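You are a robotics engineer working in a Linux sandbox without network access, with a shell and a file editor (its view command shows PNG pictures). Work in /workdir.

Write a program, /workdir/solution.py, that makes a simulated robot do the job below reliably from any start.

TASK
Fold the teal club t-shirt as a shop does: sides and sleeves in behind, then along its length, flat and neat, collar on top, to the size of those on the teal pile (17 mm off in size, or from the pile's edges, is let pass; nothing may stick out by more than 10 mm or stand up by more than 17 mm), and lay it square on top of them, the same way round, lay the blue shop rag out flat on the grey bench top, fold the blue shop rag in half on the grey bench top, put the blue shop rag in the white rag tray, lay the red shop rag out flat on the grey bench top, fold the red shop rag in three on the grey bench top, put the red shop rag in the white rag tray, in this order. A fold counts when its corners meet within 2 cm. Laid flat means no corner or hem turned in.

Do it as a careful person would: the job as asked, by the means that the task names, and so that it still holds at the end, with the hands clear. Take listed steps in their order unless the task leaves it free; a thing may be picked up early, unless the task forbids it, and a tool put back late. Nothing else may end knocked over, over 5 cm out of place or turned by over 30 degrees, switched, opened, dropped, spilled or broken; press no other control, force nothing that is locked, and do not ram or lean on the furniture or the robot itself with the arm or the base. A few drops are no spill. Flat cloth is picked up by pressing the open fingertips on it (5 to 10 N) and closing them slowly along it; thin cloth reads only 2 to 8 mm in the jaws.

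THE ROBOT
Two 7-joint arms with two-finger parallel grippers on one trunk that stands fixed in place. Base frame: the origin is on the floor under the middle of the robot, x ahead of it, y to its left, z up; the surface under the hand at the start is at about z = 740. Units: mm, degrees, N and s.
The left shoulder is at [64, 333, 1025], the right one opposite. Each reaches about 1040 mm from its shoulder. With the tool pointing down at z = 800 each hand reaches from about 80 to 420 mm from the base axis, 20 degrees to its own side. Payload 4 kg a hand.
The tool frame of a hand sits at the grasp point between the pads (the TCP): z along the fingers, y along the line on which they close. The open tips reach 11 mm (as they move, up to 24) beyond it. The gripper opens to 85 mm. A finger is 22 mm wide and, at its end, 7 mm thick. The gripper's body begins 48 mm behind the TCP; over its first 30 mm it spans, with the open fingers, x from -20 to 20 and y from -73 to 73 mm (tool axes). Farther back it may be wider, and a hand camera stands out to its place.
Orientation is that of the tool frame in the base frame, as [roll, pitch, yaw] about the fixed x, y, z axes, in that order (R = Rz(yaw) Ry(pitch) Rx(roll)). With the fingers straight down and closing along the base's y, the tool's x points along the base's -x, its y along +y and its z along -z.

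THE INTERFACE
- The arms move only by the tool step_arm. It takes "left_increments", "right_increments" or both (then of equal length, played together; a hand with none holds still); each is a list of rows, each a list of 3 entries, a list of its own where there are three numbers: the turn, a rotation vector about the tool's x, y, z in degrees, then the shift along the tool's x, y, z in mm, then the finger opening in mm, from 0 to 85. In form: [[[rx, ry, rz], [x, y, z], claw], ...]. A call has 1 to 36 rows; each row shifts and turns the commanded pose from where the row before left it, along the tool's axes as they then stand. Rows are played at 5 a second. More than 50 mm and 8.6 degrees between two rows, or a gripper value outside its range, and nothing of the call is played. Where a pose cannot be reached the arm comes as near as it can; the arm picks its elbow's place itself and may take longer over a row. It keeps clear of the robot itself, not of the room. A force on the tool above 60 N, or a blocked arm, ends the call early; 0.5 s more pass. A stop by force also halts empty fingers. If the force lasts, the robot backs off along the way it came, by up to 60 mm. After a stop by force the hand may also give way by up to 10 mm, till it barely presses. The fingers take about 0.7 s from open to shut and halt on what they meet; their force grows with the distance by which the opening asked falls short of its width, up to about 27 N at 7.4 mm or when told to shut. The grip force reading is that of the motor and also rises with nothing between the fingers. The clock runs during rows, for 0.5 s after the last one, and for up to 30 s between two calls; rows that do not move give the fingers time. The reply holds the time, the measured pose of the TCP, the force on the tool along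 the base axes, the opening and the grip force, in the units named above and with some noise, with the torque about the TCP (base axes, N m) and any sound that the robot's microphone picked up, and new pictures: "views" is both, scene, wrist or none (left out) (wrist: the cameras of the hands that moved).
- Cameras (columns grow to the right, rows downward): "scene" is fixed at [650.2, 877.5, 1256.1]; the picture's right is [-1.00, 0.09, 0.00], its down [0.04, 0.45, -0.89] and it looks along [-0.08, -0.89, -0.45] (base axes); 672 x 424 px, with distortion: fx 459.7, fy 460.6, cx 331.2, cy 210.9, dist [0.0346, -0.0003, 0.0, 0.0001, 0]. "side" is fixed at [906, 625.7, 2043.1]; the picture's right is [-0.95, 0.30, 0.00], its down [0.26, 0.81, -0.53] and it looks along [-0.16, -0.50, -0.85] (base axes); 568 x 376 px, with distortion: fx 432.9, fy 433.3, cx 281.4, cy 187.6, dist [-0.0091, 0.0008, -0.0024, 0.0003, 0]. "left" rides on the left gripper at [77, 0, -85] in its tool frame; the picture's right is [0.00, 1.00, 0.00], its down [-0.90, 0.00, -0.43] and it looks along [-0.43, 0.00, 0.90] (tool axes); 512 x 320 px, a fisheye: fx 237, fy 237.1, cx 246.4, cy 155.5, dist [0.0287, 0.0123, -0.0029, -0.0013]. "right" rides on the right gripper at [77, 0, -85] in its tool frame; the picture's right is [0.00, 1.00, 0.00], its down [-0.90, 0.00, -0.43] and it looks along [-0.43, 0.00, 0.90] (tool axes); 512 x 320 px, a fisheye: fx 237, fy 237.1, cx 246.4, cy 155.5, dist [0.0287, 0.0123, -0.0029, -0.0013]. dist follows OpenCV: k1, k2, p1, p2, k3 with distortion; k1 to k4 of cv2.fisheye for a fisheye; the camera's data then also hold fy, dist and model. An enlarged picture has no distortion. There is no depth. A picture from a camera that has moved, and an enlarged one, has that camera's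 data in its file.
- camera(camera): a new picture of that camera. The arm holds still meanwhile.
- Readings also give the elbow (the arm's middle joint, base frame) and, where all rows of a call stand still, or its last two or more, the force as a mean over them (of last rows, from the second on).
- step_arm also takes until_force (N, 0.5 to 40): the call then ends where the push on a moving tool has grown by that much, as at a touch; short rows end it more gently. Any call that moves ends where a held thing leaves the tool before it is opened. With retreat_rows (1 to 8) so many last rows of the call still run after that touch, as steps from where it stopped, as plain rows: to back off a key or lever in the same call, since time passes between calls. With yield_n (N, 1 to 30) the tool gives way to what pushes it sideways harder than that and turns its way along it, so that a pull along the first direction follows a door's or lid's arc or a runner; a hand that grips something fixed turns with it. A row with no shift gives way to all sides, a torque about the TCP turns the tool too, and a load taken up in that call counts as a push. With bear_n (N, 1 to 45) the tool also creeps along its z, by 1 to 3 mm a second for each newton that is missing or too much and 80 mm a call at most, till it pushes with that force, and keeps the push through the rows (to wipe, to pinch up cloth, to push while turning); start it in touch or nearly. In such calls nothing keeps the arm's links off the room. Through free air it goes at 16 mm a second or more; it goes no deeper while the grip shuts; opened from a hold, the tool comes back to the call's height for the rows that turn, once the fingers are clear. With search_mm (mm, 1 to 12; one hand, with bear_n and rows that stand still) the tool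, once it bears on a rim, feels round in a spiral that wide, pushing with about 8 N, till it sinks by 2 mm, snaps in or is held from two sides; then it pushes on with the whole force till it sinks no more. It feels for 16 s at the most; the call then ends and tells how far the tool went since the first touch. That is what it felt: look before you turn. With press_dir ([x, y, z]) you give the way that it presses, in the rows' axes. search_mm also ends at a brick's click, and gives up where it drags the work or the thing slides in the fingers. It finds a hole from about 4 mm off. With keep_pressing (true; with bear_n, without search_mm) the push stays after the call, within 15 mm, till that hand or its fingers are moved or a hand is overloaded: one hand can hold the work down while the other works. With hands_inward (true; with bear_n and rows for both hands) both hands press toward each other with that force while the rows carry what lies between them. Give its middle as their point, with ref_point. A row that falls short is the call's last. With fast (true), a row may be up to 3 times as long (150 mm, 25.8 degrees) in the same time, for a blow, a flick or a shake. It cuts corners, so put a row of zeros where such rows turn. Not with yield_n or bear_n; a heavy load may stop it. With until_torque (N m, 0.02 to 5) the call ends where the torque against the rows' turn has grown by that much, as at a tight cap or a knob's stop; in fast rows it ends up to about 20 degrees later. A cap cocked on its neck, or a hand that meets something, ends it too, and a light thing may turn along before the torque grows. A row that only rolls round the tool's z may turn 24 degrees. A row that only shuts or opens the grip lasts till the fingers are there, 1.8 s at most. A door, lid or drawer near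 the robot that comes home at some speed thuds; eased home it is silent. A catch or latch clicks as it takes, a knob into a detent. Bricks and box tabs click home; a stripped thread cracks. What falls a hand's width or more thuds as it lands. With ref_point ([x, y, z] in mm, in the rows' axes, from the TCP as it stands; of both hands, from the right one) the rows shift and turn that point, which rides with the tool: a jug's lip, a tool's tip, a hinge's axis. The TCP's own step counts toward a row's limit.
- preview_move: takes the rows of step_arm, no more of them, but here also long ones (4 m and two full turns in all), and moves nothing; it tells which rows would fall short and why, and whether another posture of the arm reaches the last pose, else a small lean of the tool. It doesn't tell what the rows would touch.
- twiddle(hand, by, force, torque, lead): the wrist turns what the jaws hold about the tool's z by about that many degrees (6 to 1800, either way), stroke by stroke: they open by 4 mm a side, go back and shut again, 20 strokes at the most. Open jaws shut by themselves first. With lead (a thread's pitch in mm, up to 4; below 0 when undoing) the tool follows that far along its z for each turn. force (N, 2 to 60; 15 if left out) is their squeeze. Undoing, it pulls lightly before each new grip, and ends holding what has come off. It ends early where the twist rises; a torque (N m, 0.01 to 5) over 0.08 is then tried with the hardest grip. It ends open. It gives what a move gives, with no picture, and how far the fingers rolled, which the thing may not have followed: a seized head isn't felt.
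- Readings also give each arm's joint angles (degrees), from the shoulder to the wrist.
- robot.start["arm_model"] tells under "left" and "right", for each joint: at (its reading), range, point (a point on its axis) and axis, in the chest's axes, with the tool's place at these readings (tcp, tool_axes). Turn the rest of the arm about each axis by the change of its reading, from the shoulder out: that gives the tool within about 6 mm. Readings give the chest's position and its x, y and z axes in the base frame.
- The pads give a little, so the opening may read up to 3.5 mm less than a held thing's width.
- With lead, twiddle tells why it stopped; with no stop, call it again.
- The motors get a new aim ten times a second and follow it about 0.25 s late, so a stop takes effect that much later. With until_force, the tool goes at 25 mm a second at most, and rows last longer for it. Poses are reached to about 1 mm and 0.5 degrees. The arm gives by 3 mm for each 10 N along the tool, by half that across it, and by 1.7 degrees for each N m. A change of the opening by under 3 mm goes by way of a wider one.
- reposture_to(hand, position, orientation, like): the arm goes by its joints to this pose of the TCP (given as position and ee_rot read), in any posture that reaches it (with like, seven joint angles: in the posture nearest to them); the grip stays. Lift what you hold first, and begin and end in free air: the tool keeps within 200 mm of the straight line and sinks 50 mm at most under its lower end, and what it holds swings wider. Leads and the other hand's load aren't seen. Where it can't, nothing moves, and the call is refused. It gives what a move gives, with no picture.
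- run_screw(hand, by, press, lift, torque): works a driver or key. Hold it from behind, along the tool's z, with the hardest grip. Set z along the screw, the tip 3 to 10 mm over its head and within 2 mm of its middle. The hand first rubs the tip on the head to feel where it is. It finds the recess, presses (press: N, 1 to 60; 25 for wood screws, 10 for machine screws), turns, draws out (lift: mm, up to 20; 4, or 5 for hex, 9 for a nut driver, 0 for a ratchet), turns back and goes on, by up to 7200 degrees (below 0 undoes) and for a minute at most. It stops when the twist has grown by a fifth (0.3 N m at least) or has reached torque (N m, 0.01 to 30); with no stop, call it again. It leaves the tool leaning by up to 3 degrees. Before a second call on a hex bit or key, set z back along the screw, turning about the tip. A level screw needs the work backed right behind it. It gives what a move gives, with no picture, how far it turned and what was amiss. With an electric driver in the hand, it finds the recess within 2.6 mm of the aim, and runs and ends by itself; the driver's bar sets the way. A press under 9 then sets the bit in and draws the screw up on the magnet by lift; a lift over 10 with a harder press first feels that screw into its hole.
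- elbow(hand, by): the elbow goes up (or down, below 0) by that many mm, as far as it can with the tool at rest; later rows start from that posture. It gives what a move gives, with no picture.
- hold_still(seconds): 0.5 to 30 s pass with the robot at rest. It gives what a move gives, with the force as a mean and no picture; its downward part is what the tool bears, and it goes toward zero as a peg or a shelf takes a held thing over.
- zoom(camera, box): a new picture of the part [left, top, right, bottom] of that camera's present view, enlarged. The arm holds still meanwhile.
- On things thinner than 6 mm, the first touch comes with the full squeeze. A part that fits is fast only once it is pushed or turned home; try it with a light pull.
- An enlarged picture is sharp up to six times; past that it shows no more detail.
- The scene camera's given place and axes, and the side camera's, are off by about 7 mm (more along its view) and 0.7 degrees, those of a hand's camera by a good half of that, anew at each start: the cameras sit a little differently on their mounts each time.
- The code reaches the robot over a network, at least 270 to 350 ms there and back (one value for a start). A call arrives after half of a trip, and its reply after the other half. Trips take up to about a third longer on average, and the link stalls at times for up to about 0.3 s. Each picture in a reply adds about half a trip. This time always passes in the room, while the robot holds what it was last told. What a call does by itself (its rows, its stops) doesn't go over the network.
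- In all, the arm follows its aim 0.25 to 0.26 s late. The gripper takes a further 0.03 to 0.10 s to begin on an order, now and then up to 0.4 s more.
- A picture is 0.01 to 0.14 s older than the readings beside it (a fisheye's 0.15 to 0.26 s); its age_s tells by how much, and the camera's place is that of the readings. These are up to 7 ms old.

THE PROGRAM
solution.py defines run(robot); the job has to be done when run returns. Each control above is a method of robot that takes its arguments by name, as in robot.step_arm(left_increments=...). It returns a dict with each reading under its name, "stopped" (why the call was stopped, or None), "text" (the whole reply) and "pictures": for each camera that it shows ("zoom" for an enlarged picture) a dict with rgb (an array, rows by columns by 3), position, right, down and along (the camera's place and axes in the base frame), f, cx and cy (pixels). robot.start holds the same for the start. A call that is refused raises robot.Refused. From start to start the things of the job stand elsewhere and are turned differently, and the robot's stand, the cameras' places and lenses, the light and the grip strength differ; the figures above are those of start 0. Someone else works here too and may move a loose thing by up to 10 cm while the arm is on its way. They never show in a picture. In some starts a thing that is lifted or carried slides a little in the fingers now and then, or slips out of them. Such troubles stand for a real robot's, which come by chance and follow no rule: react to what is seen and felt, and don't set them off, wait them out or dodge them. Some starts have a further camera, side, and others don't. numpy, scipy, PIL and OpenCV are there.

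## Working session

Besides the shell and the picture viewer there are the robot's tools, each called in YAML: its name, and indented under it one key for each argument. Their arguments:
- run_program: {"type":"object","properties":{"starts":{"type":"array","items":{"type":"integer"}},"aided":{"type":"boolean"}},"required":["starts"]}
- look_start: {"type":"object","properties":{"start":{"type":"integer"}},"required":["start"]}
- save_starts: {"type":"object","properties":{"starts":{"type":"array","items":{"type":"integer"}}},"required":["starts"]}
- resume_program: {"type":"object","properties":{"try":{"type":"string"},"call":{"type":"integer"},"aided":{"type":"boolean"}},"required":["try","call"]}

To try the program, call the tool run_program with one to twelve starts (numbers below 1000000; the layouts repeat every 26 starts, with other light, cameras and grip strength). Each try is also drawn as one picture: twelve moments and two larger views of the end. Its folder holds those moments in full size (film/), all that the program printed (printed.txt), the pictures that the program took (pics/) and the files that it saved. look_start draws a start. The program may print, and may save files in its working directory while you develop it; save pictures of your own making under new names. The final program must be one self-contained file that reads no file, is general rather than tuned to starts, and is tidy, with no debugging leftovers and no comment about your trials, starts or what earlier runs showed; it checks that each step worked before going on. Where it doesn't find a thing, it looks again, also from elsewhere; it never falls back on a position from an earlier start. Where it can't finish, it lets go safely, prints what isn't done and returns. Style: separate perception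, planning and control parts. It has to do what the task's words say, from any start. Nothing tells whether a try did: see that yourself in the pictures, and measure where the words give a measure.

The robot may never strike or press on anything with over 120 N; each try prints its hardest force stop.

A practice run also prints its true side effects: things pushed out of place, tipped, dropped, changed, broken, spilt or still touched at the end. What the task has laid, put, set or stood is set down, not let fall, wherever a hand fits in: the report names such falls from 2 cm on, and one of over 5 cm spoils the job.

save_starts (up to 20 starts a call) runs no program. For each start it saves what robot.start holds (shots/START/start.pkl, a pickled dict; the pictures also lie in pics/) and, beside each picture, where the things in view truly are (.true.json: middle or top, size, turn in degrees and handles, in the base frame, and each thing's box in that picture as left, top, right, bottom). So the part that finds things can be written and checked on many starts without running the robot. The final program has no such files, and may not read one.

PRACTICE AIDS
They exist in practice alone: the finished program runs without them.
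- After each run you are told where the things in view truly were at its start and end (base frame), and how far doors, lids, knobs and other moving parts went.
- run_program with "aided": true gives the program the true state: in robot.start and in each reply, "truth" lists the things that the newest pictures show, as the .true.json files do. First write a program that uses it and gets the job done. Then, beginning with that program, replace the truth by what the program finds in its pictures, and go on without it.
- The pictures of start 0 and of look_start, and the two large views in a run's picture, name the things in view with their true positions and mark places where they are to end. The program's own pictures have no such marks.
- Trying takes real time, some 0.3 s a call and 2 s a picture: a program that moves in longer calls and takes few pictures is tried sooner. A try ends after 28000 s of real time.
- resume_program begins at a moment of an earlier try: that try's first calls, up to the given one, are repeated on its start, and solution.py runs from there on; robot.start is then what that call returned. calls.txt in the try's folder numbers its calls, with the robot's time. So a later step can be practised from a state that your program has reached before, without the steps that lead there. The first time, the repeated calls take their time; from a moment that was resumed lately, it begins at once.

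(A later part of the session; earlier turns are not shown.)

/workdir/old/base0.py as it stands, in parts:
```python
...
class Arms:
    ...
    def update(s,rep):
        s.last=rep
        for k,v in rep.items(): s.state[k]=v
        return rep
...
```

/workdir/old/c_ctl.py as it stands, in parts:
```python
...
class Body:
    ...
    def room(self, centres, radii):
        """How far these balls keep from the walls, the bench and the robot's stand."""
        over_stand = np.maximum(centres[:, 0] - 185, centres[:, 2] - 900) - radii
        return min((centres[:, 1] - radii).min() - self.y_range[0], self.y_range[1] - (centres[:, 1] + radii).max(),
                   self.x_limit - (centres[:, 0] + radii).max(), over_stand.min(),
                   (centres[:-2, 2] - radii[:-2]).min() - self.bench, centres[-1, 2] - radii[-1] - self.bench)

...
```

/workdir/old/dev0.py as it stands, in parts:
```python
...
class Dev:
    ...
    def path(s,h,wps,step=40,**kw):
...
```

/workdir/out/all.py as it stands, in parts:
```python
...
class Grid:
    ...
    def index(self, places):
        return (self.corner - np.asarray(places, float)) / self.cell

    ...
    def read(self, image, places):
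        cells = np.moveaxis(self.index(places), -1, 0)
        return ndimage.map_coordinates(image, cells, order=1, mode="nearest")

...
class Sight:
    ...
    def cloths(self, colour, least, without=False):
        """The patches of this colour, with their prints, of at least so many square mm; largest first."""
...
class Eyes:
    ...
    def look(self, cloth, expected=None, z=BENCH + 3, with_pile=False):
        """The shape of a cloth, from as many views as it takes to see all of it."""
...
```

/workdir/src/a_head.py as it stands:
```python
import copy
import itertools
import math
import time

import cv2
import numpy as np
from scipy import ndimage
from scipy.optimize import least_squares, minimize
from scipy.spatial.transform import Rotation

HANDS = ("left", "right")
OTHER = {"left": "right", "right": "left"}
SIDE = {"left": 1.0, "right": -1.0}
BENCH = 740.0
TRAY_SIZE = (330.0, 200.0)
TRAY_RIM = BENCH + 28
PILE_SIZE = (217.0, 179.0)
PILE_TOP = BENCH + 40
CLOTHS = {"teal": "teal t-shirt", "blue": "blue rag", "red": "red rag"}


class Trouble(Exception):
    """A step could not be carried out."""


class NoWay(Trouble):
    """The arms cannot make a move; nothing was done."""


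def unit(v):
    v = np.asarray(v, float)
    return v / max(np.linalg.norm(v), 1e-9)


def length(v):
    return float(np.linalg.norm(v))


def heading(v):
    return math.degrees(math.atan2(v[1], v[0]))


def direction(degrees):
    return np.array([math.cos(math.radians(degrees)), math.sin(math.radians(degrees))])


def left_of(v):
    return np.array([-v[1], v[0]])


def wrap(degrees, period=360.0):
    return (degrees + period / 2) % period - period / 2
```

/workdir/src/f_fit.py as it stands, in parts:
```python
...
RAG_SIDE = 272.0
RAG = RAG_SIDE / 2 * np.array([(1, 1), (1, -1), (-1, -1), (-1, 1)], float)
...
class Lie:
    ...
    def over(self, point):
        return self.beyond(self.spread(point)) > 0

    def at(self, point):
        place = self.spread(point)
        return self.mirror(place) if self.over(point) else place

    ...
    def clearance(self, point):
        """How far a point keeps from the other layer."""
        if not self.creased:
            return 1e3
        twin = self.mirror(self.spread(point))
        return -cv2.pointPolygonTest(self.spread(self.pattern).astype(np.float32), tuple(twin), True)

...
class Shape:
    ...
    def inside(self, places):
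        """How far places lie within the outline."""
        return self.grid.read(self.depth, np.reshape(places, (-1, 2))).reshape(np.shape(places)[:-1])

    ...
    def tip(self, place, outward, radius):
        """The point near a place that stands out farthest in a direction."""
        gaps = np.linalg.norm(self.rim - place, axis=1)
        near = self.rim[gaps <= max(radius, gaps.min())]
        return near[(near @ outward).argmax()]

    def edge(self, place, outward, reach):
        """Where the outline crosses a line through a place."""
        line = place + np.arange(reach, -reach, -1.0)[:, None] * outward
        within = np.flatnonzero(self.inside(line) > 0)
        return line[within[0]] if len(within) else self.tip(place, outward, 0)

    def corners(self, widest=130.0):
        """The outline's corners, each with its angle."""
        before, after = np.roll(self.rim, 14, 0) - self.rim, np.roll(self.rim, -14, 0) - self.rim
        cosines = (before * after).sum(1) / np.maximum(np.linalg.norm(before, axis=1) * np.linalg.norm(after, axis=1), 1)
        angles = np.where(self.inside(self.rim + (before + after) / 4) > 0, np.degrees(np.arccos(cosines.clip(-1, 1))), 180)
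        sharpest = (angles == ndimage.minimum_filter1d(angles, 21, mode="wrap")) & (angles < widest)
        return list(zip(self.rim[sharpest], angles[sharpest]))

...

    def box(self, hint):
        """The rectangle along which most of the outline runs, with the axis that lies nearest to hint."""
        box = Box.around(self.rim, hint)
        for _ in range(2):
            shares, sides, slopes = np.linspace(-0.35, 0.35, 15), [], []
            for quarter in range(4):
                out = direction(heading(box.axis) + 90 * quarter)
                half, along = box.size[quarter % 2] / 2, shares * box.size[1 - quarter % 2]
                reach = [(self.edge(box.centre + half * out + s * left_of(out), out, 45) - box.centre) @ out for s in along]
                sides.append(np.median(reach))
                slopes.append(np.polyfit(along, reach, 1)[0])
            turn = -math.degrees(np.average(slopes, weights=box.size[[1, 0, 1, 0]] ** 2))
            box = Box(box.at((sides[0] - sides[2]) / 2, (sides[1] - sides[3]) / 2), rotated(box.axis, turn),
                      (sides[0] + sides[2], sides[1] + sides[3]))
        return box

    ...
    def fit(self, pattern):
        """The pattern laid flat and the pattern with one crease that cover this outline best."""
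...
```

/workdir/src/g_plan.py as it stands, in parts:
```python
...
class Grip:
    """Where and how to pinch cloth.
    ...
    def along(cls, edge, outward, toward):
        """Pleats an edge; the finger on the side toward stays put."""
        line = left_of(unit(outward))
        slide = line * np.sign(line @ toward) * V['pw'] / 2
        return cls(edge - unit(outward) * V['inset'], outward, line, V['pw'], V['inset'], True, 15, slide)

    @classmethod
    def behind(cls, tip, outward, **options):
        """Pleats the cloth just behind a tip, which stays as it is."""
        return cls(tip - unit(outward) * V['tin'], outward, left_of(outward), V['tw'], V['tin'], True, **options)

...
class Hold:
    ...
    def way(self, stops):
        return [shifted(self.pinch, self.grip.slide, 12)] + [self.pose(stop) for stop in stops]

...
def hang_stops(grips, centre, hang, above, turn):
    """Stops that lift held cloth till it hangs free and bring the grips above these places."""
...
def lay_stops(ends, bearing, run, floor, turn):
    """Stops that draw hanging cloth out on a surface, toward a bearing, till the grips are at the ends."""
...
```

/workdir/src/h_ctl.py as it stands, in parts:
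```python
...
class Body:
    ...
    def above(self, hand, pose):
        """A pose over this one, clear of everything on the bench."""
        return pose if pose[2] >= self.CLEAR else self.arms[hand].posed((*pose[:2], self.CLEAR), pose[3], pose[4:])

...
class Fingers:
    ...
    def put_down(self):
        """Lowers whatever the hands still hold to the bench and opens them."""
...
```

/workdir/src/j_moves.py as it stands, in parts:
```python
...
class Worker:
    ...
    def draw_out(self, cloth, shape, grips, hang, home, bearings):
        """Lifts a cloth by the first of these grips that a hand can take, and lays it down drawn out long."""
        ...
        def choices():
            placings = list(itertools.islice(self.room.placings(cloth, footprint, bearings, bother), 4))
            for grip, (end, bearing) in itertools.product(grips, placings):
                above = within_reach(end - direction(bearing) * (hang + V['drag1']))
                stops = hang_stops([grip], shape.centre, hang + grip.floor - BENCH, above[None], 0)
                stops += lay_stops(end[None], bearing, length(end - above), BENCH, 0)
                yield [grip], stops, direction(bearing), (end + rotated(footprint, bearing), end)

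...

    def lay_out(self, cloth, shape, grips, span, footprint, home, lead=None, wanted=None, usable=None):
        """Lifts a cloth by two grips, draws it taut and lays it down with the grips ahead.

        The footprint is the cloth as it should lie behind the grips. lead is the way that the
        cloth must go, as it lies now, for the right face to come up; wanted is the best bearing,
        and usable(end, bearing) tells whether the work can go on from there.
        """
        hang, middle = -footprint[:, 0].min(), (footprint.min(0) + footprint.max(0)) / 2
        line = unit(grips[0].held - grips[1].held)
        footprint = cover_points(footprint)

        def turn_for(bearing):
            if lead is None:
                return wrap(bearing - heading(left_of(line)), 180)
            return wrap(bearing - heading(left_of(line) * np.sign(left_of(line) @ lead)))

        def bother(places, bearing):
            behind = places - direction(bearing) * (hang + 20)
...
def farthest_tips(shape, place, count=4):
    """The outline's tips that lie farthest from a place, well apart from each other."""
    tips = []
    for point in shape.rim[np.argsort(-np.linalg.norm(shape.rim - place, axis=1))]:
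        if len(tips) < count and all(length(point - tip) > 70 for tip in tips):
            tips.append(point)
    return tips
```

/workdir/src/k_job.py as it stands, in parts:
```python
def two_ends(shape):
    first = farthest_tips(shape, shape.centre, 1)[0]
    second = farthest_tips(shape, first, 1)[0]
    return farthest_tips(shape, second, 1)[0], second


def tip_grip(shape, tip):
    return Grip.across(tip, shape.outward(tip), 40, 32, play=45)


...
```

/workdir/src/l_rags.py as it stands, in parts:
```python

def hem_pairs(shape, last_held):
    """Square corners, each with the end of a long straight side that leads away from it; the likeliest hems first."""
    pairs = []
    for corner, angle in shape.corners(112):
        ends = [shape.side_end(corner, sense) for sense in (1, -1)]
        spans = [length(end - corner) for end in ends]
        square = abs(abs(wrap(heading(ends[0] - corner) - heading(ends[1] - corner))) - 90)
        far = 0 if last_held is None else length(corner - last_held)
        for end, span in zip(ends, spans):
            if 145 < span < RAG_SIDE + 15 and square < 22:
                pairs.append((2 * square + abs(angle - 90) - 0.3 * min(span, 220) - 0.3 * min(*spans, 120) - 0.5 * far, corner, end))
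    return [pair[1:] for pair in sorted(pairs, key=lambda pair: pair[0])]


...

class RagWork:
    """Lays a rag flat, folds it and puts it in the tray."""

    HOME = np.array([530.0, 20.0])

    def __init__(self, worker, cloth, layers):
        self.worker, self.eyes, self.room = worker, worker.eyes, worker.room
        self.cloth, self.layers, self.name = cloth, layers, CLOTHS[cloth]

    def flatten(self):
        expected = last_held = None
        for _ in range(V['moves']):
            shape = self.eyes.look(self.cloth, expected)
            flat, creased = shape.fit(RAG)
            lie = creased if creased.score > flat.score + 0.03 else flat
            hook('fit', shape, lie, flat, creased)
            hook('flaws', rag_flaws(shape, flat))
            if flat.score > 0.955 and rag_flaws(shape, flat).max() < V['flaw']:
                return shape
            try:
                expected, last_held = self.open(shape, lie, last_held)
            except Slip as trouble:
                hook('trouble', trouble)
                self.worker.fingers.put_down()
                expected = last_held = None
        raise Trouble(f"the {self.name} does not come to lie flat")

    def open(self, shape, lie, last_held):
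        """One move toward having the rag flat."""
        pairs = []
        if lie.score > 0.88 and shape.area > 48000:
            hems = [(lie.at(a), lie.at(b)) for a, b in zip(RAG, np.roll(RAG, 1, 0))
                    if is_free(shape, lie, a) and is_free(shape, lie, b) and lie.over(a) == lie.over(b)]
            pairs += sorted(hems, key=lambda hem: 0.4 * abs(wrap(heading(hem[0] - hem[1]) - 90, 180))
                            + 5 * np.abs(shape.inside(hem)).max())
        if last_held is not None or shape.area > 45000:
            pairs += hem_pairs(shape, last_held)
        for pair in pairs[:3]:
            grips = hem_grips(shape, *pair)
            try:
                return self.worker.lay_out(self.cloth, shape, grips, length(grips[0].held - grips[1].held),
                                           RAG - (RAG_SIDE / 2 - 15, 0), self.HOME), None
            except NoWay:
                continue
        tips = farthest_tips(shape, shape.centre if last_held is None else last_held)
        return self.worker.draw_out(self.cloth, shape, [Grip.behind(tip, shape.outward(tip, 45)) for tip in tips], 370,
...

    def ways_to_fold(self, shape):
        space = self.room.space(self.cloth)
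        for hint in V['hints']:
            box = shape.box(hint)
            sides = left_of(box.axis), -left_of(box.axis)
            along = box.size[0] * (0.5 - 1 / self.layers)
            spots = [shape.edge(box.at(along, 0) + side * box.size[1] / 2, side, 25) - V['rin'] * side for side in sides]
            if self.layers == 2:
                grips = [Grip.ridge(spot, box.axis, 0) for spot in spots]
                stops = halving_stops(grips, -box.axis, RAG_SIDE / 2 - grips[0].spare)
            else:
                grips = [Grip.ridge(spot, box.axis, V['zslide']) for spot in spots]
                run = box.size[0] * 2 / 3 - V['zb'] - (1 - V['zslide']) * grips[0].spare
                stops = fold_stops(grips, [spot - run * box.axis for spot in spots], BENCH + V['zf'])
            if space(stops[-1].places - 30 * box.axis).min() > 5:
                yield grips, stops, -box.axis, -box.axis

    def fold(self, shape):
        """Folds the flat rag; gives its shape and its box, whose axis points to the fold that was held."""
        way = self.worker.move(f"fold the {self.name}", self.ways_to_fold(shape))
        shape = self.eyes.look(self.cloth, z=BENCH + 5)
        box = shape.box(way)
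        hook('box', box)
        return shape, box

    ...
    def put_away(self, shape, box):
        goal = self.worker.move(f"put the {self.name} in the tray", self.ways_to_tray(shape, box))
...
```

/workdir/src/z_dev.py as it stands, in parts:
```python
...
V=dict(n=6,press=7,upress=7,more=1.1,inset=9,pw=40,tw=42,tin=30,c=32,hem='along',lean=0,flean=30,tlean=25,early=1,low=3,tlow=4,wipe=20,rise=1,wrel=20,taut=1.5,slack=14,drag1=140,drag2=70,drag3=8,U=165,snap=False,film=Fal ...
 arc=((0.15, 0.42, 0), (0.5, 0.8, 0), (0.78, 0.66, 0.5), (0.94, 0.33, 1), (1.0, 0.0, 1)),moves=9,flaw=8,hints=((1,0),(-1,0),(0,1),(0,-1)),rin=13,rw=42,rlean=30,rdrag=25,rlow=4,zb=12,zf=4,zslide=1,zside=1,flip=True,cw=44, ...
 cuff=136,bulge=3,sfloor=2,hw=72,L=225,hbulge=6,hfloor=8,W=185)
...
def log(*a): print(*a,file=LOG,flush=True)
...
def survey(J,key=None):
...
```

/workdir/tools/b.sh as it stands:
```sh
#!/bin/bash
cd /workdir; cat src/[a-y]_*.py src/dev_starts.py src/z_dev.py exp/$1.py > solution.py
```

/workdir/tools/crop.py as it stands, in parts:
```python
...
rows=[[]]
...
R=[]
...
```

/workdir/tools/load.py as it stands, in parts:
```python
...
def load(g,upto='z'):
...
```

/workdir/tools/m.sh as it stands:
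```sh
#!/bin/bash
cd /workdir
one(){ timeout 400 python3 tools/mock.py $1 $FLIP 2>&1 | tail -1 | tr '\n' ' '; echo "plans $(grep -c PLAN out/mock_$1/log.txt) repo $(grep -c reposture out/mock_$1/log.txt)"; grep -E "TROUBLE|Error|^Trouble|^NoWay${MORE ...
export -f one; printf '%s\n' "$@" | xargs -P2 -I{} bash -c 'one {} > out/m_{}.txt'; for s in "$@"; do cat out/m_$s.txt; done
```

```bash
cd /workdir; python3 tools/crop.py 0.7 $(for n in 3 4 5 6 7 8 9 10 11 12 13; do echo 019:1:$n; done) $(for n in 3 4 5 6 7 8 9 10 11 12 13; do echo 019:3:$n; done) $(for n in 3 4 5 6 7 8 9 10 11 12 13; do echo 019:7:$n; done)
```

```text
(no output)
```

View /workdir/out/c.png

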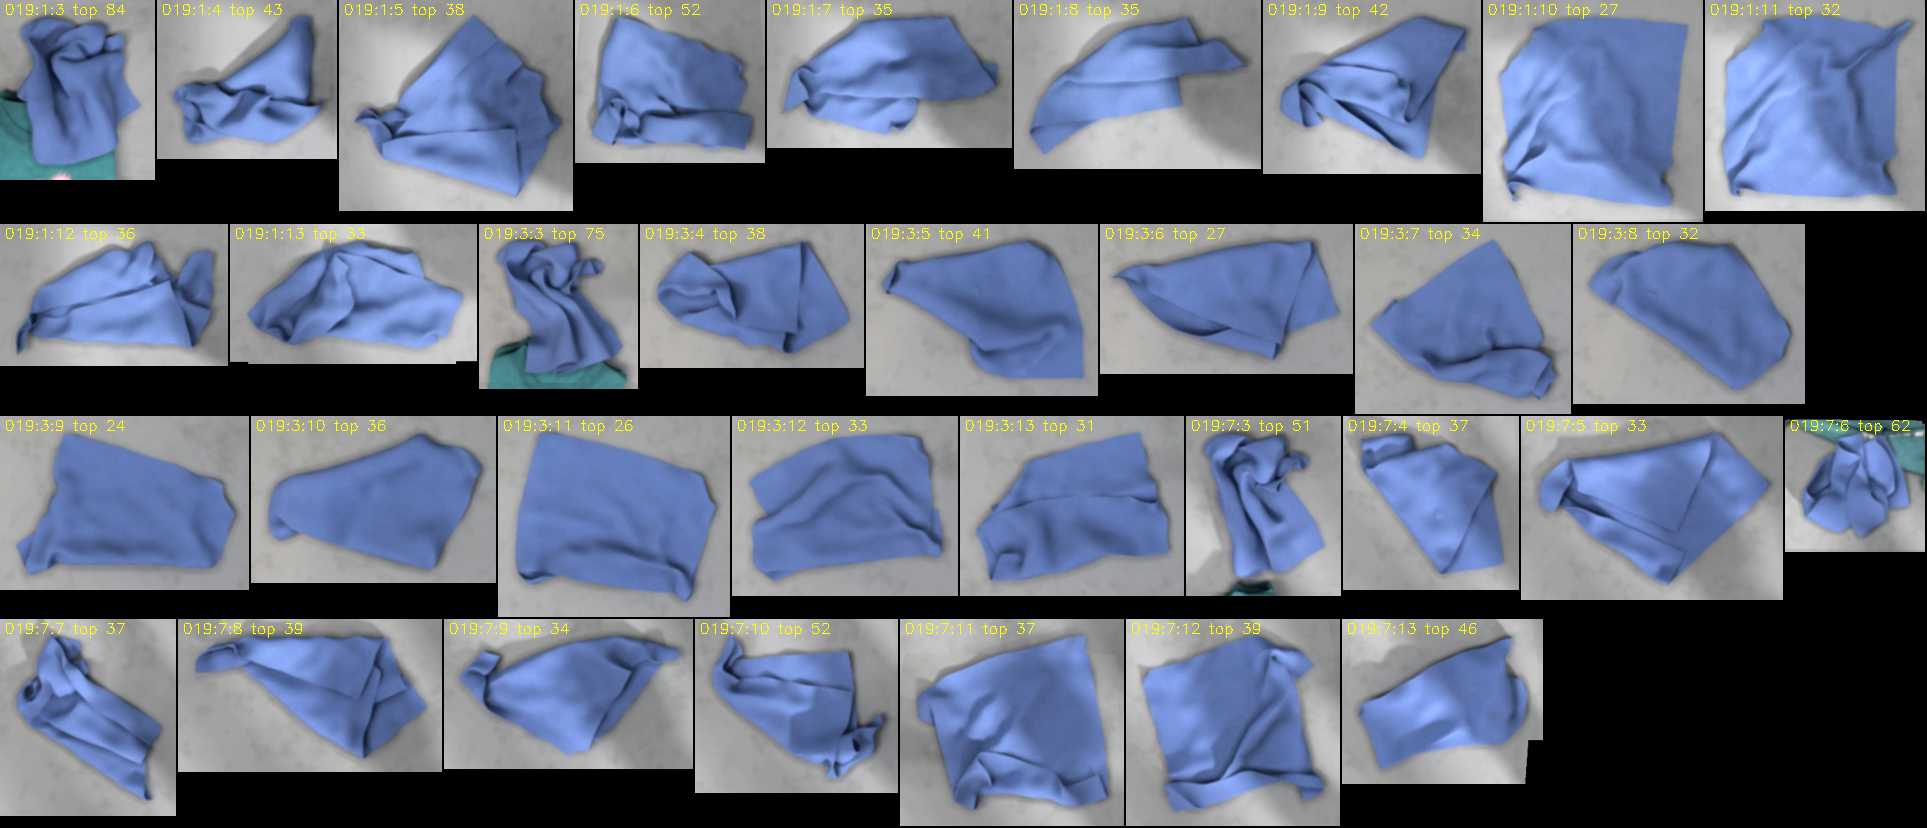

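```bash
cd /workdir; python3 tools/crop.py 1.0 $(for n in 6 7 8 9 10 11 12 19 20 21 22 23; do echo 019:2:$n; done) $(for n in 20 21 22 23 24; do echo 019:8:$n; done) $(for n in 20 21 22 23 24; do echo 019:15:$n; done) 019:1:17 019:1:18 019:1:19; grep -A12 "LOOK 20" runs/019_start8/log.txt | cut -c1-220;  grep -A12 "LOOK 21" runs/019_start2/log.txt | cut -c1-220
```

```text
LOOK 20 red t 530.1 area 53931 views 2 [[597.0, -8.0, 751.0], [443.0, -20.0, 752.0], [430.0, 239.0, 743.0], [574.0, 254.0, 741.0]] None open 0.72 top 770.0
FIT flat 0.735 creased 0.962 False
FLAWS [74.7 11.1  5.6 64.7]
PLAN lay_out #175 r [591.  30.] [184.  -0.  -0.] -> [400.  30.] [178.   0.   0.] l [573. 209.] [184.  -0.  -0.] -> [400. 210.] [178.   0.   0.]
  #176 step_arm 16  t 536.3 l [558 227 769] F[ 1.2 -0.1  0.4] w40.1 g0.0 r [575   9 769] F[-0.2 -0.2  0.5] w40.5 g0.0
  #177 step_arm 11 {'bear_n': 7} t 539.3 l [561 208 766] F[0.  1.2 7.7] w2.5 g20.6 r [575  28 766] F[ 0.7 -2.6  6.5] w5.1 g2.7
  #178 step_arm 13  t 542.9 l [ 723  205 1038] F[ 0.3  0.8 -0.1] w2.5 g21.1 r [ 717   31 1039] F[ 0.9 -0.9 -0.2] w2.5 g21.0
  #179 step_arm 9 {'until_force': 1.5} t 544.7 l [ 723  218 1039] F[ 0.4 -1.1  0.3] w2.5 g21.0 r [ 717   19 1038] F[-0.3  2.   0. ] w2.5 g21.3 stopped in row 5 (left hand): the force on the tool changed by as much as was
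SPAN 180.09997223764364 180.0588494176743
  #180 step_arm 13  t 548.2 l [399 210 767] F[0.7 0.5 1.8] w2.5 g21.1 r [400  30 768] F[0.7 0.3 1.7] w2.5 g20.3
  #181 step_arm 9 {'bear_n': 7} t 550.8 l [400 232 765] F[-0.1 -0.9  1.7] w44.7 g0.1 r [400   9 764] F[-0.4  1.3  5.3] w44.3 g1.6
  #182 step_arm 1  t 552.0 l [400 232 810] F[ 0.4  0.  -0.4] w44.4 g0.0 r [400   7 805] F[-0.1 -0.1  0.9] w44.0 g0.0
  #183 step_arm 13  t 556.2 l [ 440  119 1132] F[-0.1 -0.4  0.1] w85.3 g0.0 r [ 392 -377 1081] F[-1.1  1.   0.6] w85.0 g0.0
LOOK 21 red t 553.0 area 60413 views 2 [[492.0, 207.0, 748.0], [660.0, 131.0, 741.0], [729.0, 396.0, 741.0], [507.0, 439.0, 774.0]] None open 0.81 top 782.0
FIT flat 0.806 creased 0.929 False
FLAWS [22.8 29.9 37.1 21.3]
PLAN lay_out #192 r [672. 175.] [165.  29.  -8.] -> [477. 233.] [165.   0.   0.] l [718. 350.] [165.  -0.   0.] -> [523. 407.] [165.   0.   0.]
  #193 step_arm 18  t 560.5 l [708 375 773] F[ 0.5 -0.5  0.9] w40.0 g0.0 r [644 164 776] F[ 0.5 -0.5  0. ] w39.7 g0.1
  #194 step_arm 11 {'bear_n': 7} t 563.6 l [706 358 766] F[-0.3  2.   8. ] w5.6 g3.4 r [657 181 767] F[-0.1 -1.5  8.1] w2.0 g27.9
  #195 step_arm 15  t 568.2 l [ 801  315 1037] F[-1.1 -0.9  0.1] w2.6 g27.8 r [ 755  145 1034] F[-0.7 -0.7  1.2] w2.0 g28.0
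  #196 step_arm 9 {'until_force': 1.5} t 570.3 l [ 806  337 1036] F[ 0.1 -2.2 -0.8] w2.6 g27.2 r [ 749  125 1035] F[-0.2  1.9 -0.9] w2.0 g27.5 stopped in row 7 (left hand): the force on the tool changed by as much as was
SPAN 180.0 196.38110464586222
  #197 step_arm 13  t 573.8 l [529 415 767] F[ 1.  -0.6  5.3] w2.6 g27.6 r [476 227 768] F[ 0.4 -0.3  3. ] w1.6 g27.9
  #198 step_arm 9 {'bear_n': 7} t 576.5 l [534 436 764] F[-0.3 -1.   5.9] w44.5 g1.6 r [470 207 764] F[0.  1.5 4.2] w44.8 g1.5
  #199 step_arm 1  t 578.3 l [535 436 807] F[ 0.2  0.7 -0.3] w44.1 g0.1 r [469 204 806] F[ 0.5  0.1 -0.1] w44.2 g0.0
  #200 step_arm 17  t 583.4 l [ 584  290 1134] F[ 0.1  0.3 -0.7] w85.2 g0.0 r [ 389 -376 1080] F[ 0.4 -0.6 -0.4] w84.9 g0.0
```

View /workdir/out/c.png

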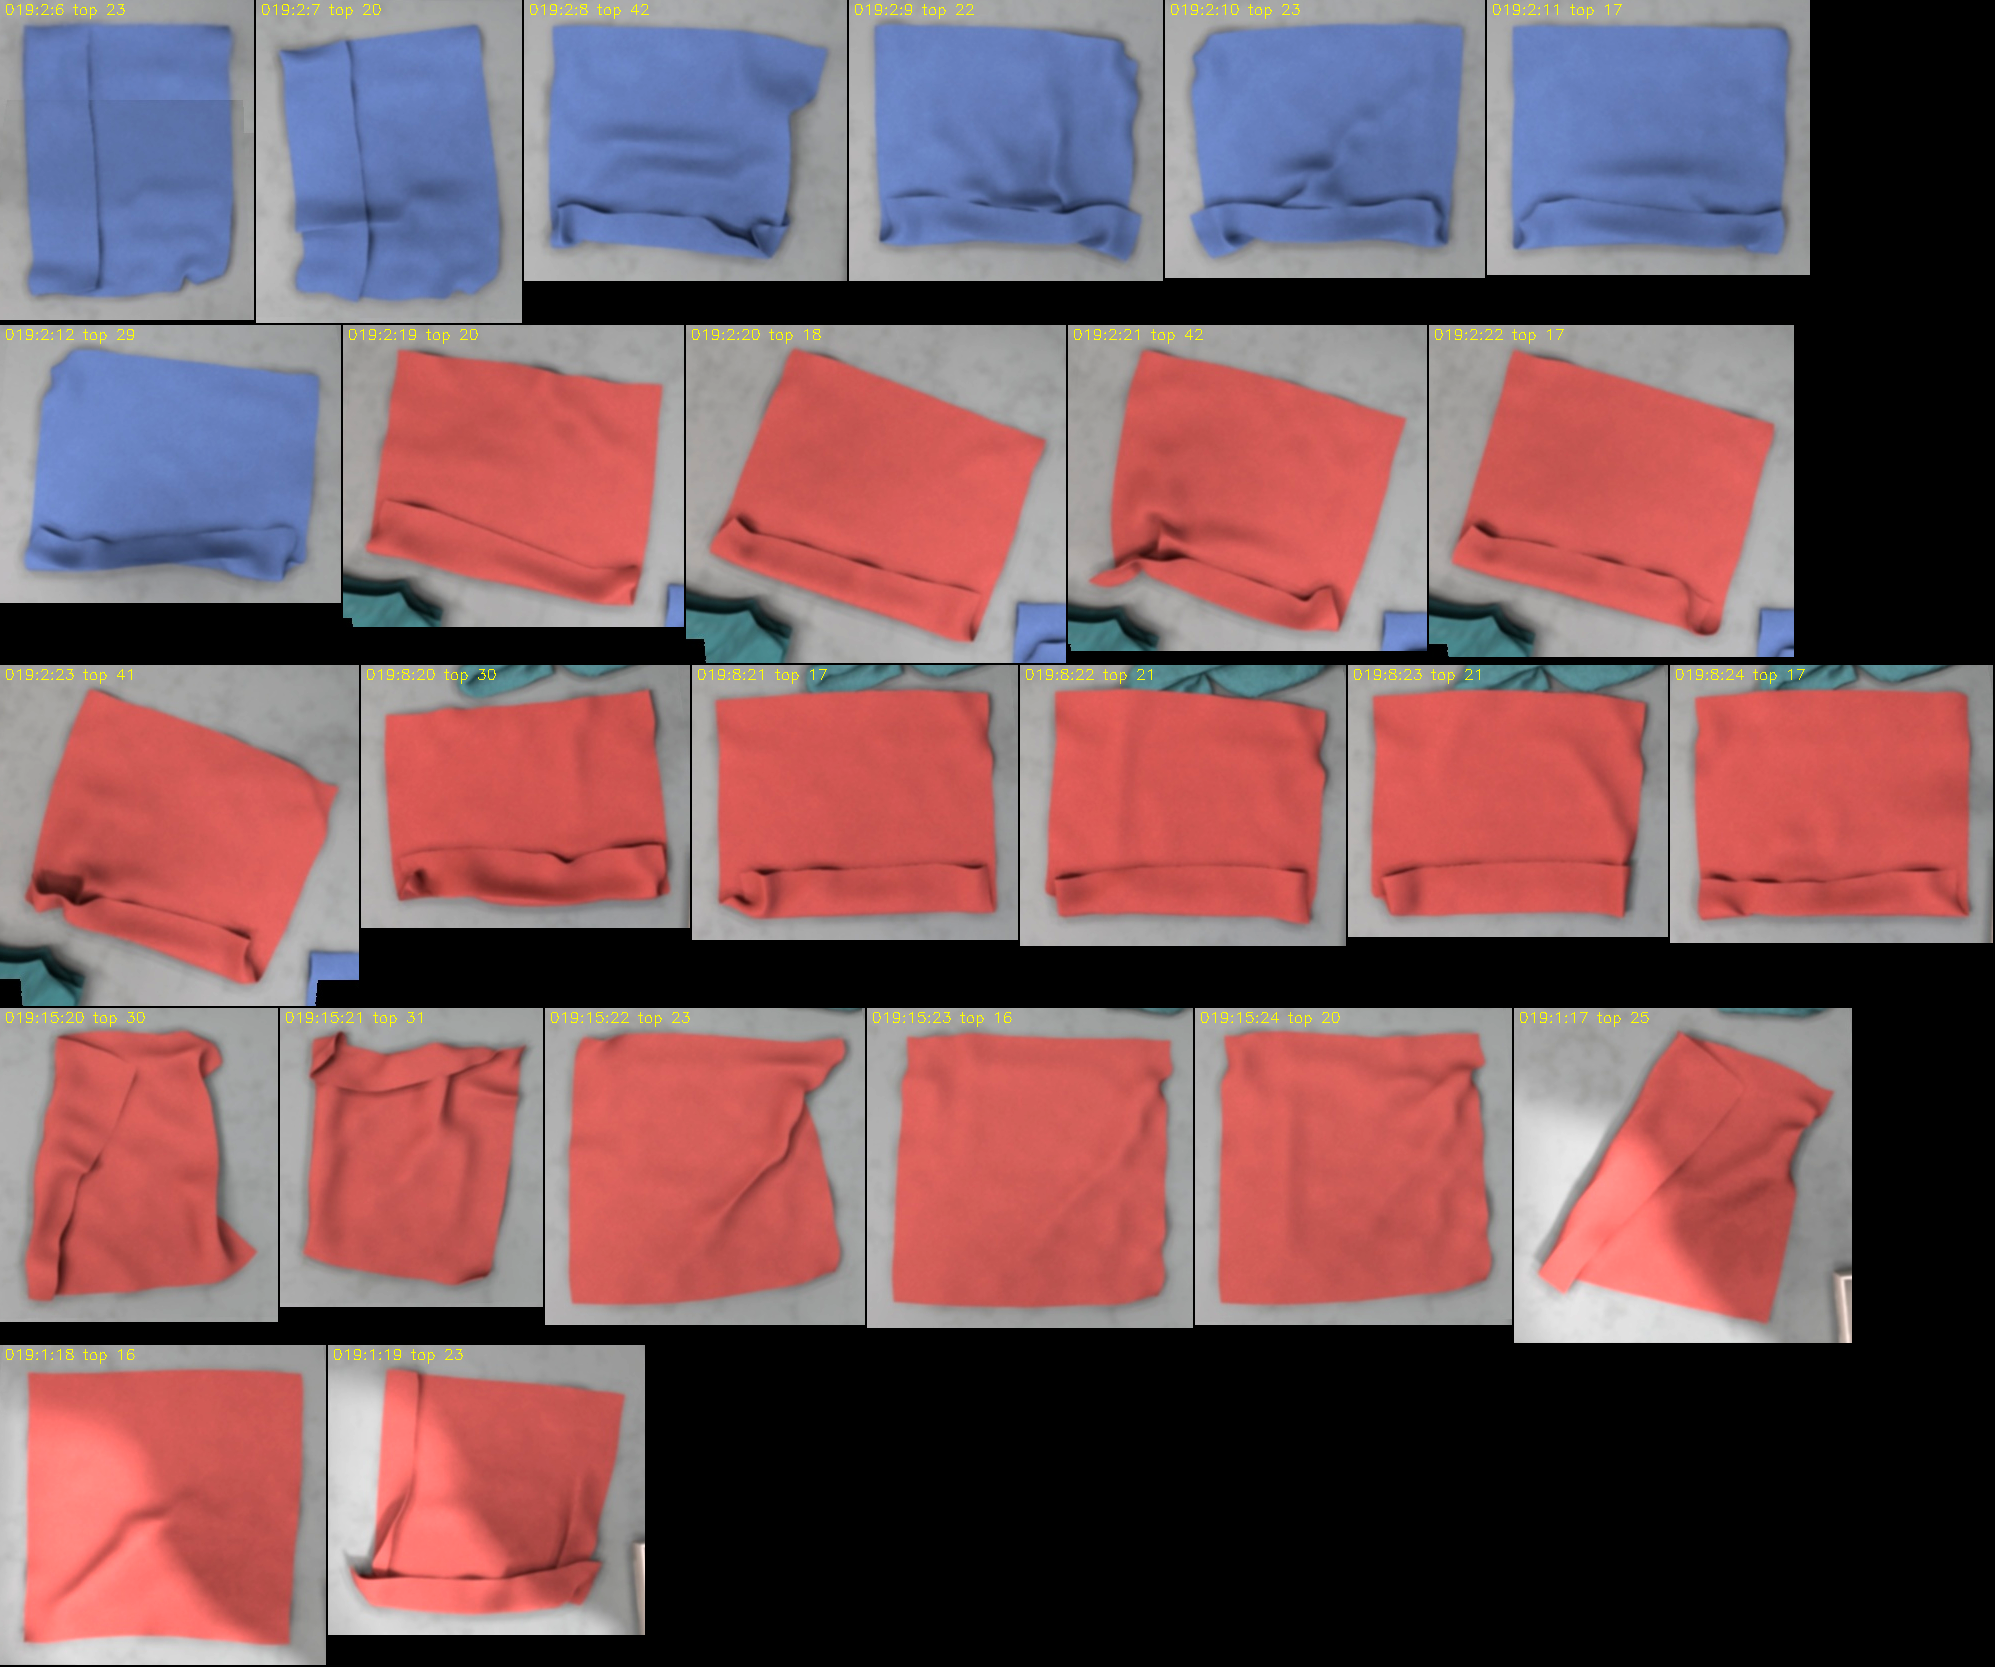

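```bash
cd /workdir; python3 - <<'EOF'
p='src/l_rags.py';s=open(p).read()
a=s.index('def hem_pairs');b=s.index('class RagWork')
s=s[:a]+'''def showing_hems(shape, lie):
    """The ends of the rag's hems that run whole along its outline; the clearest first."""
    found = []
    for a, b in zip(RAG, np.roll(RAG, 1, 0)):
        points = np.linspace(a, b, 12)
        folded = np.array([lie.over(point) for point in points[1:-1]])
        off = np.abs(shape.inside([lie.at(point) for point in points]))
        if folded.all() == folded.any() and np.median(off) < 14 and off.max() < 45:
            ends = [shape.tip(lie.at(point), lie.way(point, point), 40) for point in (a, b)]
            covered = sum(lie.clearance(point) < 15 for point in (a, b))
            found.append((2 * off.mean() + 15 * covered + 40 * sum(shape.bluntness(end) > 1.35 for end in ends)
                          + 0.15 * abs(wrap(heading(ends[0] - ends[1]) - 90, 180)), ends))
    return [ends for _, ends in sorted(found, key=lambda entry: entry[0])]


def hem_grips(shape, first, second):
    """Pleats at both ends of a hem, and the way that the hem faces."""
    line = unit(second - first)
    out = left_of(line) * np.sign(left_of(line) @ (first - shape.centre))
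    grips = []
    for end, toward in ((first, line), (second, -line)):
        if V['hem'] == 'along' and shape.bluntness(end) > 0.75:
            grips.append(Grip.along(shape.edge(end + toward * V['c'], out, 20), out, toward))
        else:
            outward = shape.outward(end, 45)
            grips.append(Grip.behind(end, outward, play=15, slide=V['tw'] / 2 * abs(left_of(outward) @ toward) * toward))
    return grips, out


def rag_corners(shape, lie):
    return np.array([shape.tip(lie.at(point), lie.way(point, point), 40) for point in RAG])


def lies_flat(shape, lie):
    """Whether the rag shows at its full size, with four sharp corners."""
    corners = rag_corners(shape, lie)
    sides = np.linalg.norm(corners - np.roll(corners, 1, 0), axis=1)
    hook('flaws', corners.round().tolist(), sides, [round(shape.bluntness(corner), 2) for corner in corners])
    return (lie.score > 0.94 and shape.area > 0.94 * RAG_SIDE ** 2 and sides.min() > RAG_SIDE - 20
            and max(shape.bluntness(corner) for corner in corners) < 1.35)


'''+s[b:]
a=s.index('    def flatten');b=s.index('    def ways_to_fold')
s=s[:a]+'''    def flatten(self):
        expected, held = None, []
        for _ in range(V['moves']):
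            shape = self.eyes.look(self.cloth, expected)
            flat, creased = shape.fit(RAG)
            lie = creased if creased.score > flat.score + 0.03 else flat
            hook('fit', shape, lie, flat, creased)
            if lies_flat(shape, flat):
                return shape
            try:
                expected, place = self.open(shape, lie, held)
                held = [] if place is None else held + [place]
            except Slip as trouble:
                hook('trouble', trouble)
                self.worker.fingers.put_down()
                expected, held = None, []
        raise Trouble(f"the {self.name} does not come to lie flat")

    def open(self, shape, lie, held):
        """One move toward having the rag flat; held are the places at which it was last let go by one hand."""
        worker = self.worker
        for ends in showing_hems(shape, lie)[:2] if lie.score > 0.86 and shape.area > 33000 else []:
            grips, out = hem_grips(shape, *ends)
            with contextlib.suppress(NoWay):
                return worker.lay_out(self.cloth, shape, grips, RAG - (RAG_SIDE / 2 - 20, 0), self.HOME, out), None
        ends = two_ends(shape)
        if length(ends[0] - ends[1]) > V['diag'] and (held or shape.area > 40000):
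            line = unit(ends[0] - ends[1])
            grips = [Grip.behind(end, unit(shape.outward(end, 45) + way), pleat=False) for end, way in zip(ends, (line, -line))]
            with contextlib.suppress(NoWay):
                return worker.lay_out(self.cloth, shape, grips, np.array([(15.0, 190), (15, -190), (-185, 0)]), self.HOME), None
        tips = farthest_tips(shape, held[-1] if held else shape.centre)
        return worker.draw_out(self.cloth, shape, [Grip.behind(tip, shape.outward(tip, 45)) for tip in tips], 370,
                               self.HOME, (90, 270, 75, 105, 255, 285, 60, 120, 240, 300))

'''+s[b:]
open(p,'w').write(s)
p='src/g_plan.py';s=open(p).read()
s=s.replace('''    def behind(cls, tip, outward, **options):''','''    def behind(cls, tip, outward, pleat=True, **options):''').replace("V['tw'], V['tin'], True, **options)","V['tw'], V['tin'], pleat, **options)")
open(p,'w').write(s)
p='src/j_moves.py';s=open(p).read()
s=s.replace('''                stops = hang_stops([grip], shape.centre, hang + grip.floor - BENCH, above[None], 0)
                stops += lay_stops(end[None], bearing, length(end - above), BENCH, 0)
''','''                turn = wrap(bearing - heading(grip.outward)) * grip.pleat
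                stops = hang_stops([grip], shape.centre, hang + grip.floor - BENCH, above[None], turn)
                stops += lay_stops(end[None], bearing, length(end - above), BENCH, turn)
''').replace("def lay_out(self, cloth, shape, grips, span, footprint,","def lay_out(self, cloth, shape, grips, footprint,").replace('''        line = unit(grips[0].held - grips[1].held)
''','''        line, span = unit(grips[0].held - grips[1].held), span or length(grips[0].held - grips[1].held)
''').replace("lead=None, wanted=None, usable=None):","lead=None, wanted=None, usable=None, span=None):")
open(p,'w').write(s)
p='src/f_fit.py';s=open(p).read()
a=s.index('    def corners(self');b=s.index('    def box(self')
s=s[:a]+'''    def bluntness(self, tip):
        """How much cloth lies round a tip, against what lies round a square corner."""
        return np.count_nonzero(np.linalg.norm(self.points - tip, axis=1) < 26) * self.grid.cell ** 2 / (math.pi * 26 ** 2 / 4)

'''+s[b:]
open(p,'w').write(s)
EOF
sed -i 's/^import copy/import contextlib\nimport copy/' src/a_head.py; sed -i "s/moves=9,/moves=7,diag=325,/" src/z_dev.py
cat > tools/shape.py <<'EOF'
import pickle,cv2,numpy as np
def stored(G,f):
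    d=pickle.load(open(f,'rb'));g=G['Grid']((0,0),(1,1),1.0);g.corner=d['corner'];g.shape=d['shape'];s=G['Sight'](g,d['z'],[])
    m=np.unpackbits(d['mask'])[:g.shape[0]*g.shape[1]].reshape(g.shape)>0
    return G['Shape'](s,m),d
EOF
cat > tools/t_flat.py <<'EOF'
import sys,glob;sys.path.insert(0,'tools');from load import load;load(globals());from shape import stored
exec(open('src/z_dev.py').read().split('NAMES=')[0])
def hook(*a): pass
for f in sorted(glob.glob(sys.argv[1])):
    d=pickle.load(open(f,'rb'))
    if d['cloth']=='teal' or np.unpackbits(d['mask']).sum()<64000: continue
    sh,d=stored(globals(),f);lie=sh.fit(RAG)[0];C=rag_corners(sh,lie);T=np.array(d['truth']['own_corners'])[:,:2];sides=np.linalg.norm(C-np.roll(C,1,0),axis=1)
    near=[T[np.linalg.norm(T-c,axis=1).argmin()] for c in C]
    print(f[5:-4],'%d %.3f'%(sh.area,lie.score),sides.round(),' '.join('%.2f/%2d'%(sh.bluntness(c),sh.inside(t)+100*0) for c,t in zip(C,near)),lies_flat(sh,lie),d['truth']['lies_open'])
EOF
cat tools/load.py; python3 tools/t_flat.py 'runs/01[19]_start*/s*.pkl'
```

```text
import glob,pickle,sys,os
import numpy as np
np.set_printoptions(precision=1,suppress=True,linewidth=170)
def load(g,upto='z'):
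    src=''.join(open(f).read() for f in sorted(glob.glob('/workdir/src/[a-z]_*.py')) if os.path.basename(f)[0]<=upto)
    open('/workdir/out/all.py','w').write(src)
    exec(compile(src,'/workdir/out/all.py','exec'),g)
011_start11/s10 73578 0.976 [243. 262. 272. 270.] 1.75/ 1 1.09/-3 1.04/-1 1.27/ 0 False 0.98
011_start15/s07 73832 0.979 [269. 268. 251. 259.] 1.05/-4 1.28/-1 1.42/ 6 1.54/ 0 False 1.0
011_start19/s07 67603 0.895 [221. 266. 270. 256.] 1.19/-3 1.34/-1 1.34/ 0 1.26/23 False 0.9
011_start19/s08 67189 0.890 [255. 215. 254. 270.] 1.40/27 1.30/-3 1.43/ 0 1.34/ 0 False 0.88
011_start19/s09 73753 0.975 [251. 265. 254. 265.] 1.50/ 6 1.11/-2 1.52/ 8 1.17/-1 False 0.99
011_start19/s10 75232 0.984 [254. 254. 270. 275.] 1.20/-1 1.44/ 6 1.10/ 0 1.57/11 False 1.0
011_start3/s10 65629 0.870 [260. 275. 219. 253.] 0.83/ 0 1.30/20 1.22/-2 1.54/ 5 False 0.89
011_start7/s08 73773 0.979 [270. 248. 260. 271.] 1.16/-3 1.68/10 1.11/-2 1.04/-2 False 0.99
011_start7/s09 73909 0.978 [267. 247. 263. 268.] 1.14/-3 1.66/11 1.13/-1 1.32/ 0 False 0.99
011_start7/s10 73542 0.970 [262. 243. 263. 263.] 1.10/-1 1.70/11 1.13/-1 1.49/ 0 False 0.98
019_start1/s18 72392 0.964 [264. 266. 271. 268.] 1.16/ 0 1.06/-4 1.23/-2 1.12/ 0 True 0.96
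019_start11/s12 67996 0.905 [252. 240. 268. 258.] 1.44/ 2 1.11/-4 1.46/ 6 0.95/ 2 False 0.91
019_start15/s22 66461 0.889 [263. 258. 232. 263.] 1.28/-3 1.08/ 0 1.46/ 1 1.21/-2 False 0.89
019_start15/s23 71329 0.955 [261. 264. 260. 254.] 1.19/-2 1.05/-5 1.17/-2 1.44/ 1 False 0.96
019_start15/s24 69187 0.923 [264. 252. 244. 265.] 1.08/-5 1.20/-2 1.47/ 1 1.18/-2 False 0.93
019_start19/s08 65271 0.869 [232. 275. 249. 250.] 1.13/-3 1.16/ 3 1.05/ 0 1.12/-1 False 0.87
```

```bash
cd /workdir; cat > exp/e17.py <<'EOF'
def main(J,start):
    J.eyes.survey()
    sh=J.eyes.look('teal')
    J.draw_out('teal',sh,[tip_grip(sh,t) for t in farthest_tips(sh,sh.centre)],400,np.array([900.,30.]),(90,270));J.room.cloths['teal']=J.eyes.look('teal',np.array([[750,-200],[950,200],[750,200.]]))
    FL=[dict(hem='along',c=28,inset=12),dict(hem='behind'),dict(hem='behind',tin=24,tw=38)]
    CB=[dict(),dict(cw=52,cd=42,wipe=30,wrel=30),dict(flip=False,cpleat=True,tlean=0)]
    Z=[dict(zb=12),dict(zb=24)]
    k=[0,1,2,3,5,7,8,9,11,14,15,19].index(start) if start is not None else 0
    c,n=(('blue',2),('red',3))[k%2];k//=2
    W=RagWork(J,c,n);V.update(FL[k%3]);V.update(Z[k%2]);log('VAR',c,FL[k%3],Z[k%2],CB[k//2],'side',1-2*(k%2))
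    try:
        try: shape=W.flatten()
        except Trouble as e:
            log('TROUBLE',e);J.fingers.put_down();shape=J.eyes.look(c)
            if shape.area<64000: return
        shape,box=W.fold(shape);V.update(CB[k//2],zside=1-2*(k%2));W.put_away(shape,box)
    except Trouble as e: log('TROUBLE',e);J.fingers.put_down()
EOF
cat > tools/sum.sh <<'EOF'
#!/bin/bash
r=$1;shift;for s in "$@"; do echo -n "$s: "; grep -v '^  #' /workdir/runs/${r}_start$s/log.txt | awk '/^VAR/{printf "\n   %s\n     ",substr($0,5)} /^LOOK/{printf "%d:%d ",$2,$7/1000} /^PLAN/{printf "%s ",substr($2,1,1)} /^AGAIN/{printf "+ "} /^TROUBLE/{printf "![%s] ",substr($0,9,46)} /^Traceback/{printf "CRASH "}'; echo; done
EOF
chmod +x tools/sum.sh; tools/b.sh e17; time tools/m.sh 0 1 14 19; grep -v '^  #' out/mock_1/log.txt | cut -c1-150 | head -34
```

```text
start 0 sim 238 s, real 14 s plans 7 repo 5
start 1 sim 231 s, real 14 s plans 7 repo 4
start 14 sim 231 s, real 13 s plans 7 repo 4
start 19 sim 195 s, real 12 s plans 6 repo 0
KEYS ['stopped', 'text', 't', 'left_position', 'left_ee_rot', 'left_force', 'left_ft_torque', 'left_width', 'left_gripper_force', 'left_joint angles',
LOOK 1 teal t 24.4 area 25749 views 2
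PLAN draw the teal t-shirt out #14 l [324. 172.] [233.  -0.  -0.] -> [840. 240.] [233.  15.  -2.]
LOOK 2 teal t 49.6 area 57800 views 2
VAR red {'hem': 'along', 'c': 28, 'inset': 12} {'zb': 12} {} side 1
LOOK 3 red t 54.4 area 13439 views 2
FIT flat 0.261 creased 0.446 False
FLAWS [[582.0, -272.0], [648.0, -326.0], [581.0, -424.0], [507.0, -337.0]] [ 98.8  85.2 118.9 114.1] [np.float64(1.7), np.float64(1.97), np.float64(1.
PLAN draw the red rag out #25 r [ 667. -352.] [173.  -0.   0.] -> [480. 200.] [285.   0.   0.]
LOOK 4 red t 84.4 area 30118 views 2
FIT flat 0.421 creased 0.710 False
FLAWS [[480.0, 200.0], [611.0, 36.0], [561.0, -102.0], [450.0, 28.0]] [174.3 210.1 146.5 170.8] [np.float64(1.63), np.float64(1.65), np.float64(0.6), 
PLAN draw the red rag out #34 r [ 561. -102.] [105.  -0.   0.] -> [480. 200.] [285.   0.   0.]
LOOK 5 red t 119.4 area 30159 views 2
FIT flat 0.501 creased 0.689 False
FLAWS [[462.0, 55.0], [508.0, 198.0], [623.0, -6.0], [459.0, -49.0]] [103.9 150.2 234.1 169.4] [np.float64(1.95), np.float64(0.94), np.float64(1.1), n
PLAN lay_out #43 l [481. 200.] [103.  -0.   0.] -> [620. 166.] [88.  0.  0.] r [ 568. -140.] [283.   0.  -0.] -> [ 620. -126.] [269.   0.   0.]
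SPAN 291.49863635612047 288.99929419674453
LOOK 6 red t 143.8 area 38307 views 2
FIT flat 0.660 creased 0.978 False
FLAWS [[616.0, 227.0], [621.0, 36.0], [618.0, -156.0], [427.0, 35.0]] [269.7 190.8 192.2 270. ] [np.float64(0.75), np.float64(2.02), np.float64(0.69),
PLAN lay_out #52 l [610. 220.] [73.  0.  0.] -> [420. 133.] [118.   0.   0.] r [460.  70.] [135.  -0.   0.] -> [420. -53.] [181.   0.   0.]
SPAN 185.47572657149738 212.29940557453918
LOOK 7 red t 173.8 area 74356 views 2
FIT flat 0.988 creased 0.989 False
FLAWS [[647.0, 188.0], [686.0, -79.0], [417.0, -118.0], [379.0, 150.0]] [270.9 269.3 272.1 270.2] [np.float64(1.11), np.float64(1.09), np.float64(1.08
PLAN fold the red rag #62 r [505. -94.] [278.   0.  -0.] -> [651. -73.] [278. -10.   4.] l [470. 151.] [98. -0.  0.] -> [616. 172.] [ 98. -24.  -6.]
LOOK 8 red t 193.8 area 24954 views 2
BOX [621.9  47.8] 7.8 [ 90.7 270.2]
PLAN put the red rag in the tray #71 l [656. 133.] [278.   0.  -0.] -> [ 320. -217.] [274.  25.   2.] r [678. -25.] [98. -0.  0.] -> [ 331. -376.] [94
LOOK 9 red t 230.1 area 27265 views 2
BOX [ 341.  -295.4] -176.4 [ 95.2 283.5]
real	0m27.879s
user	0m52.412s
sys	0m2.267s
```

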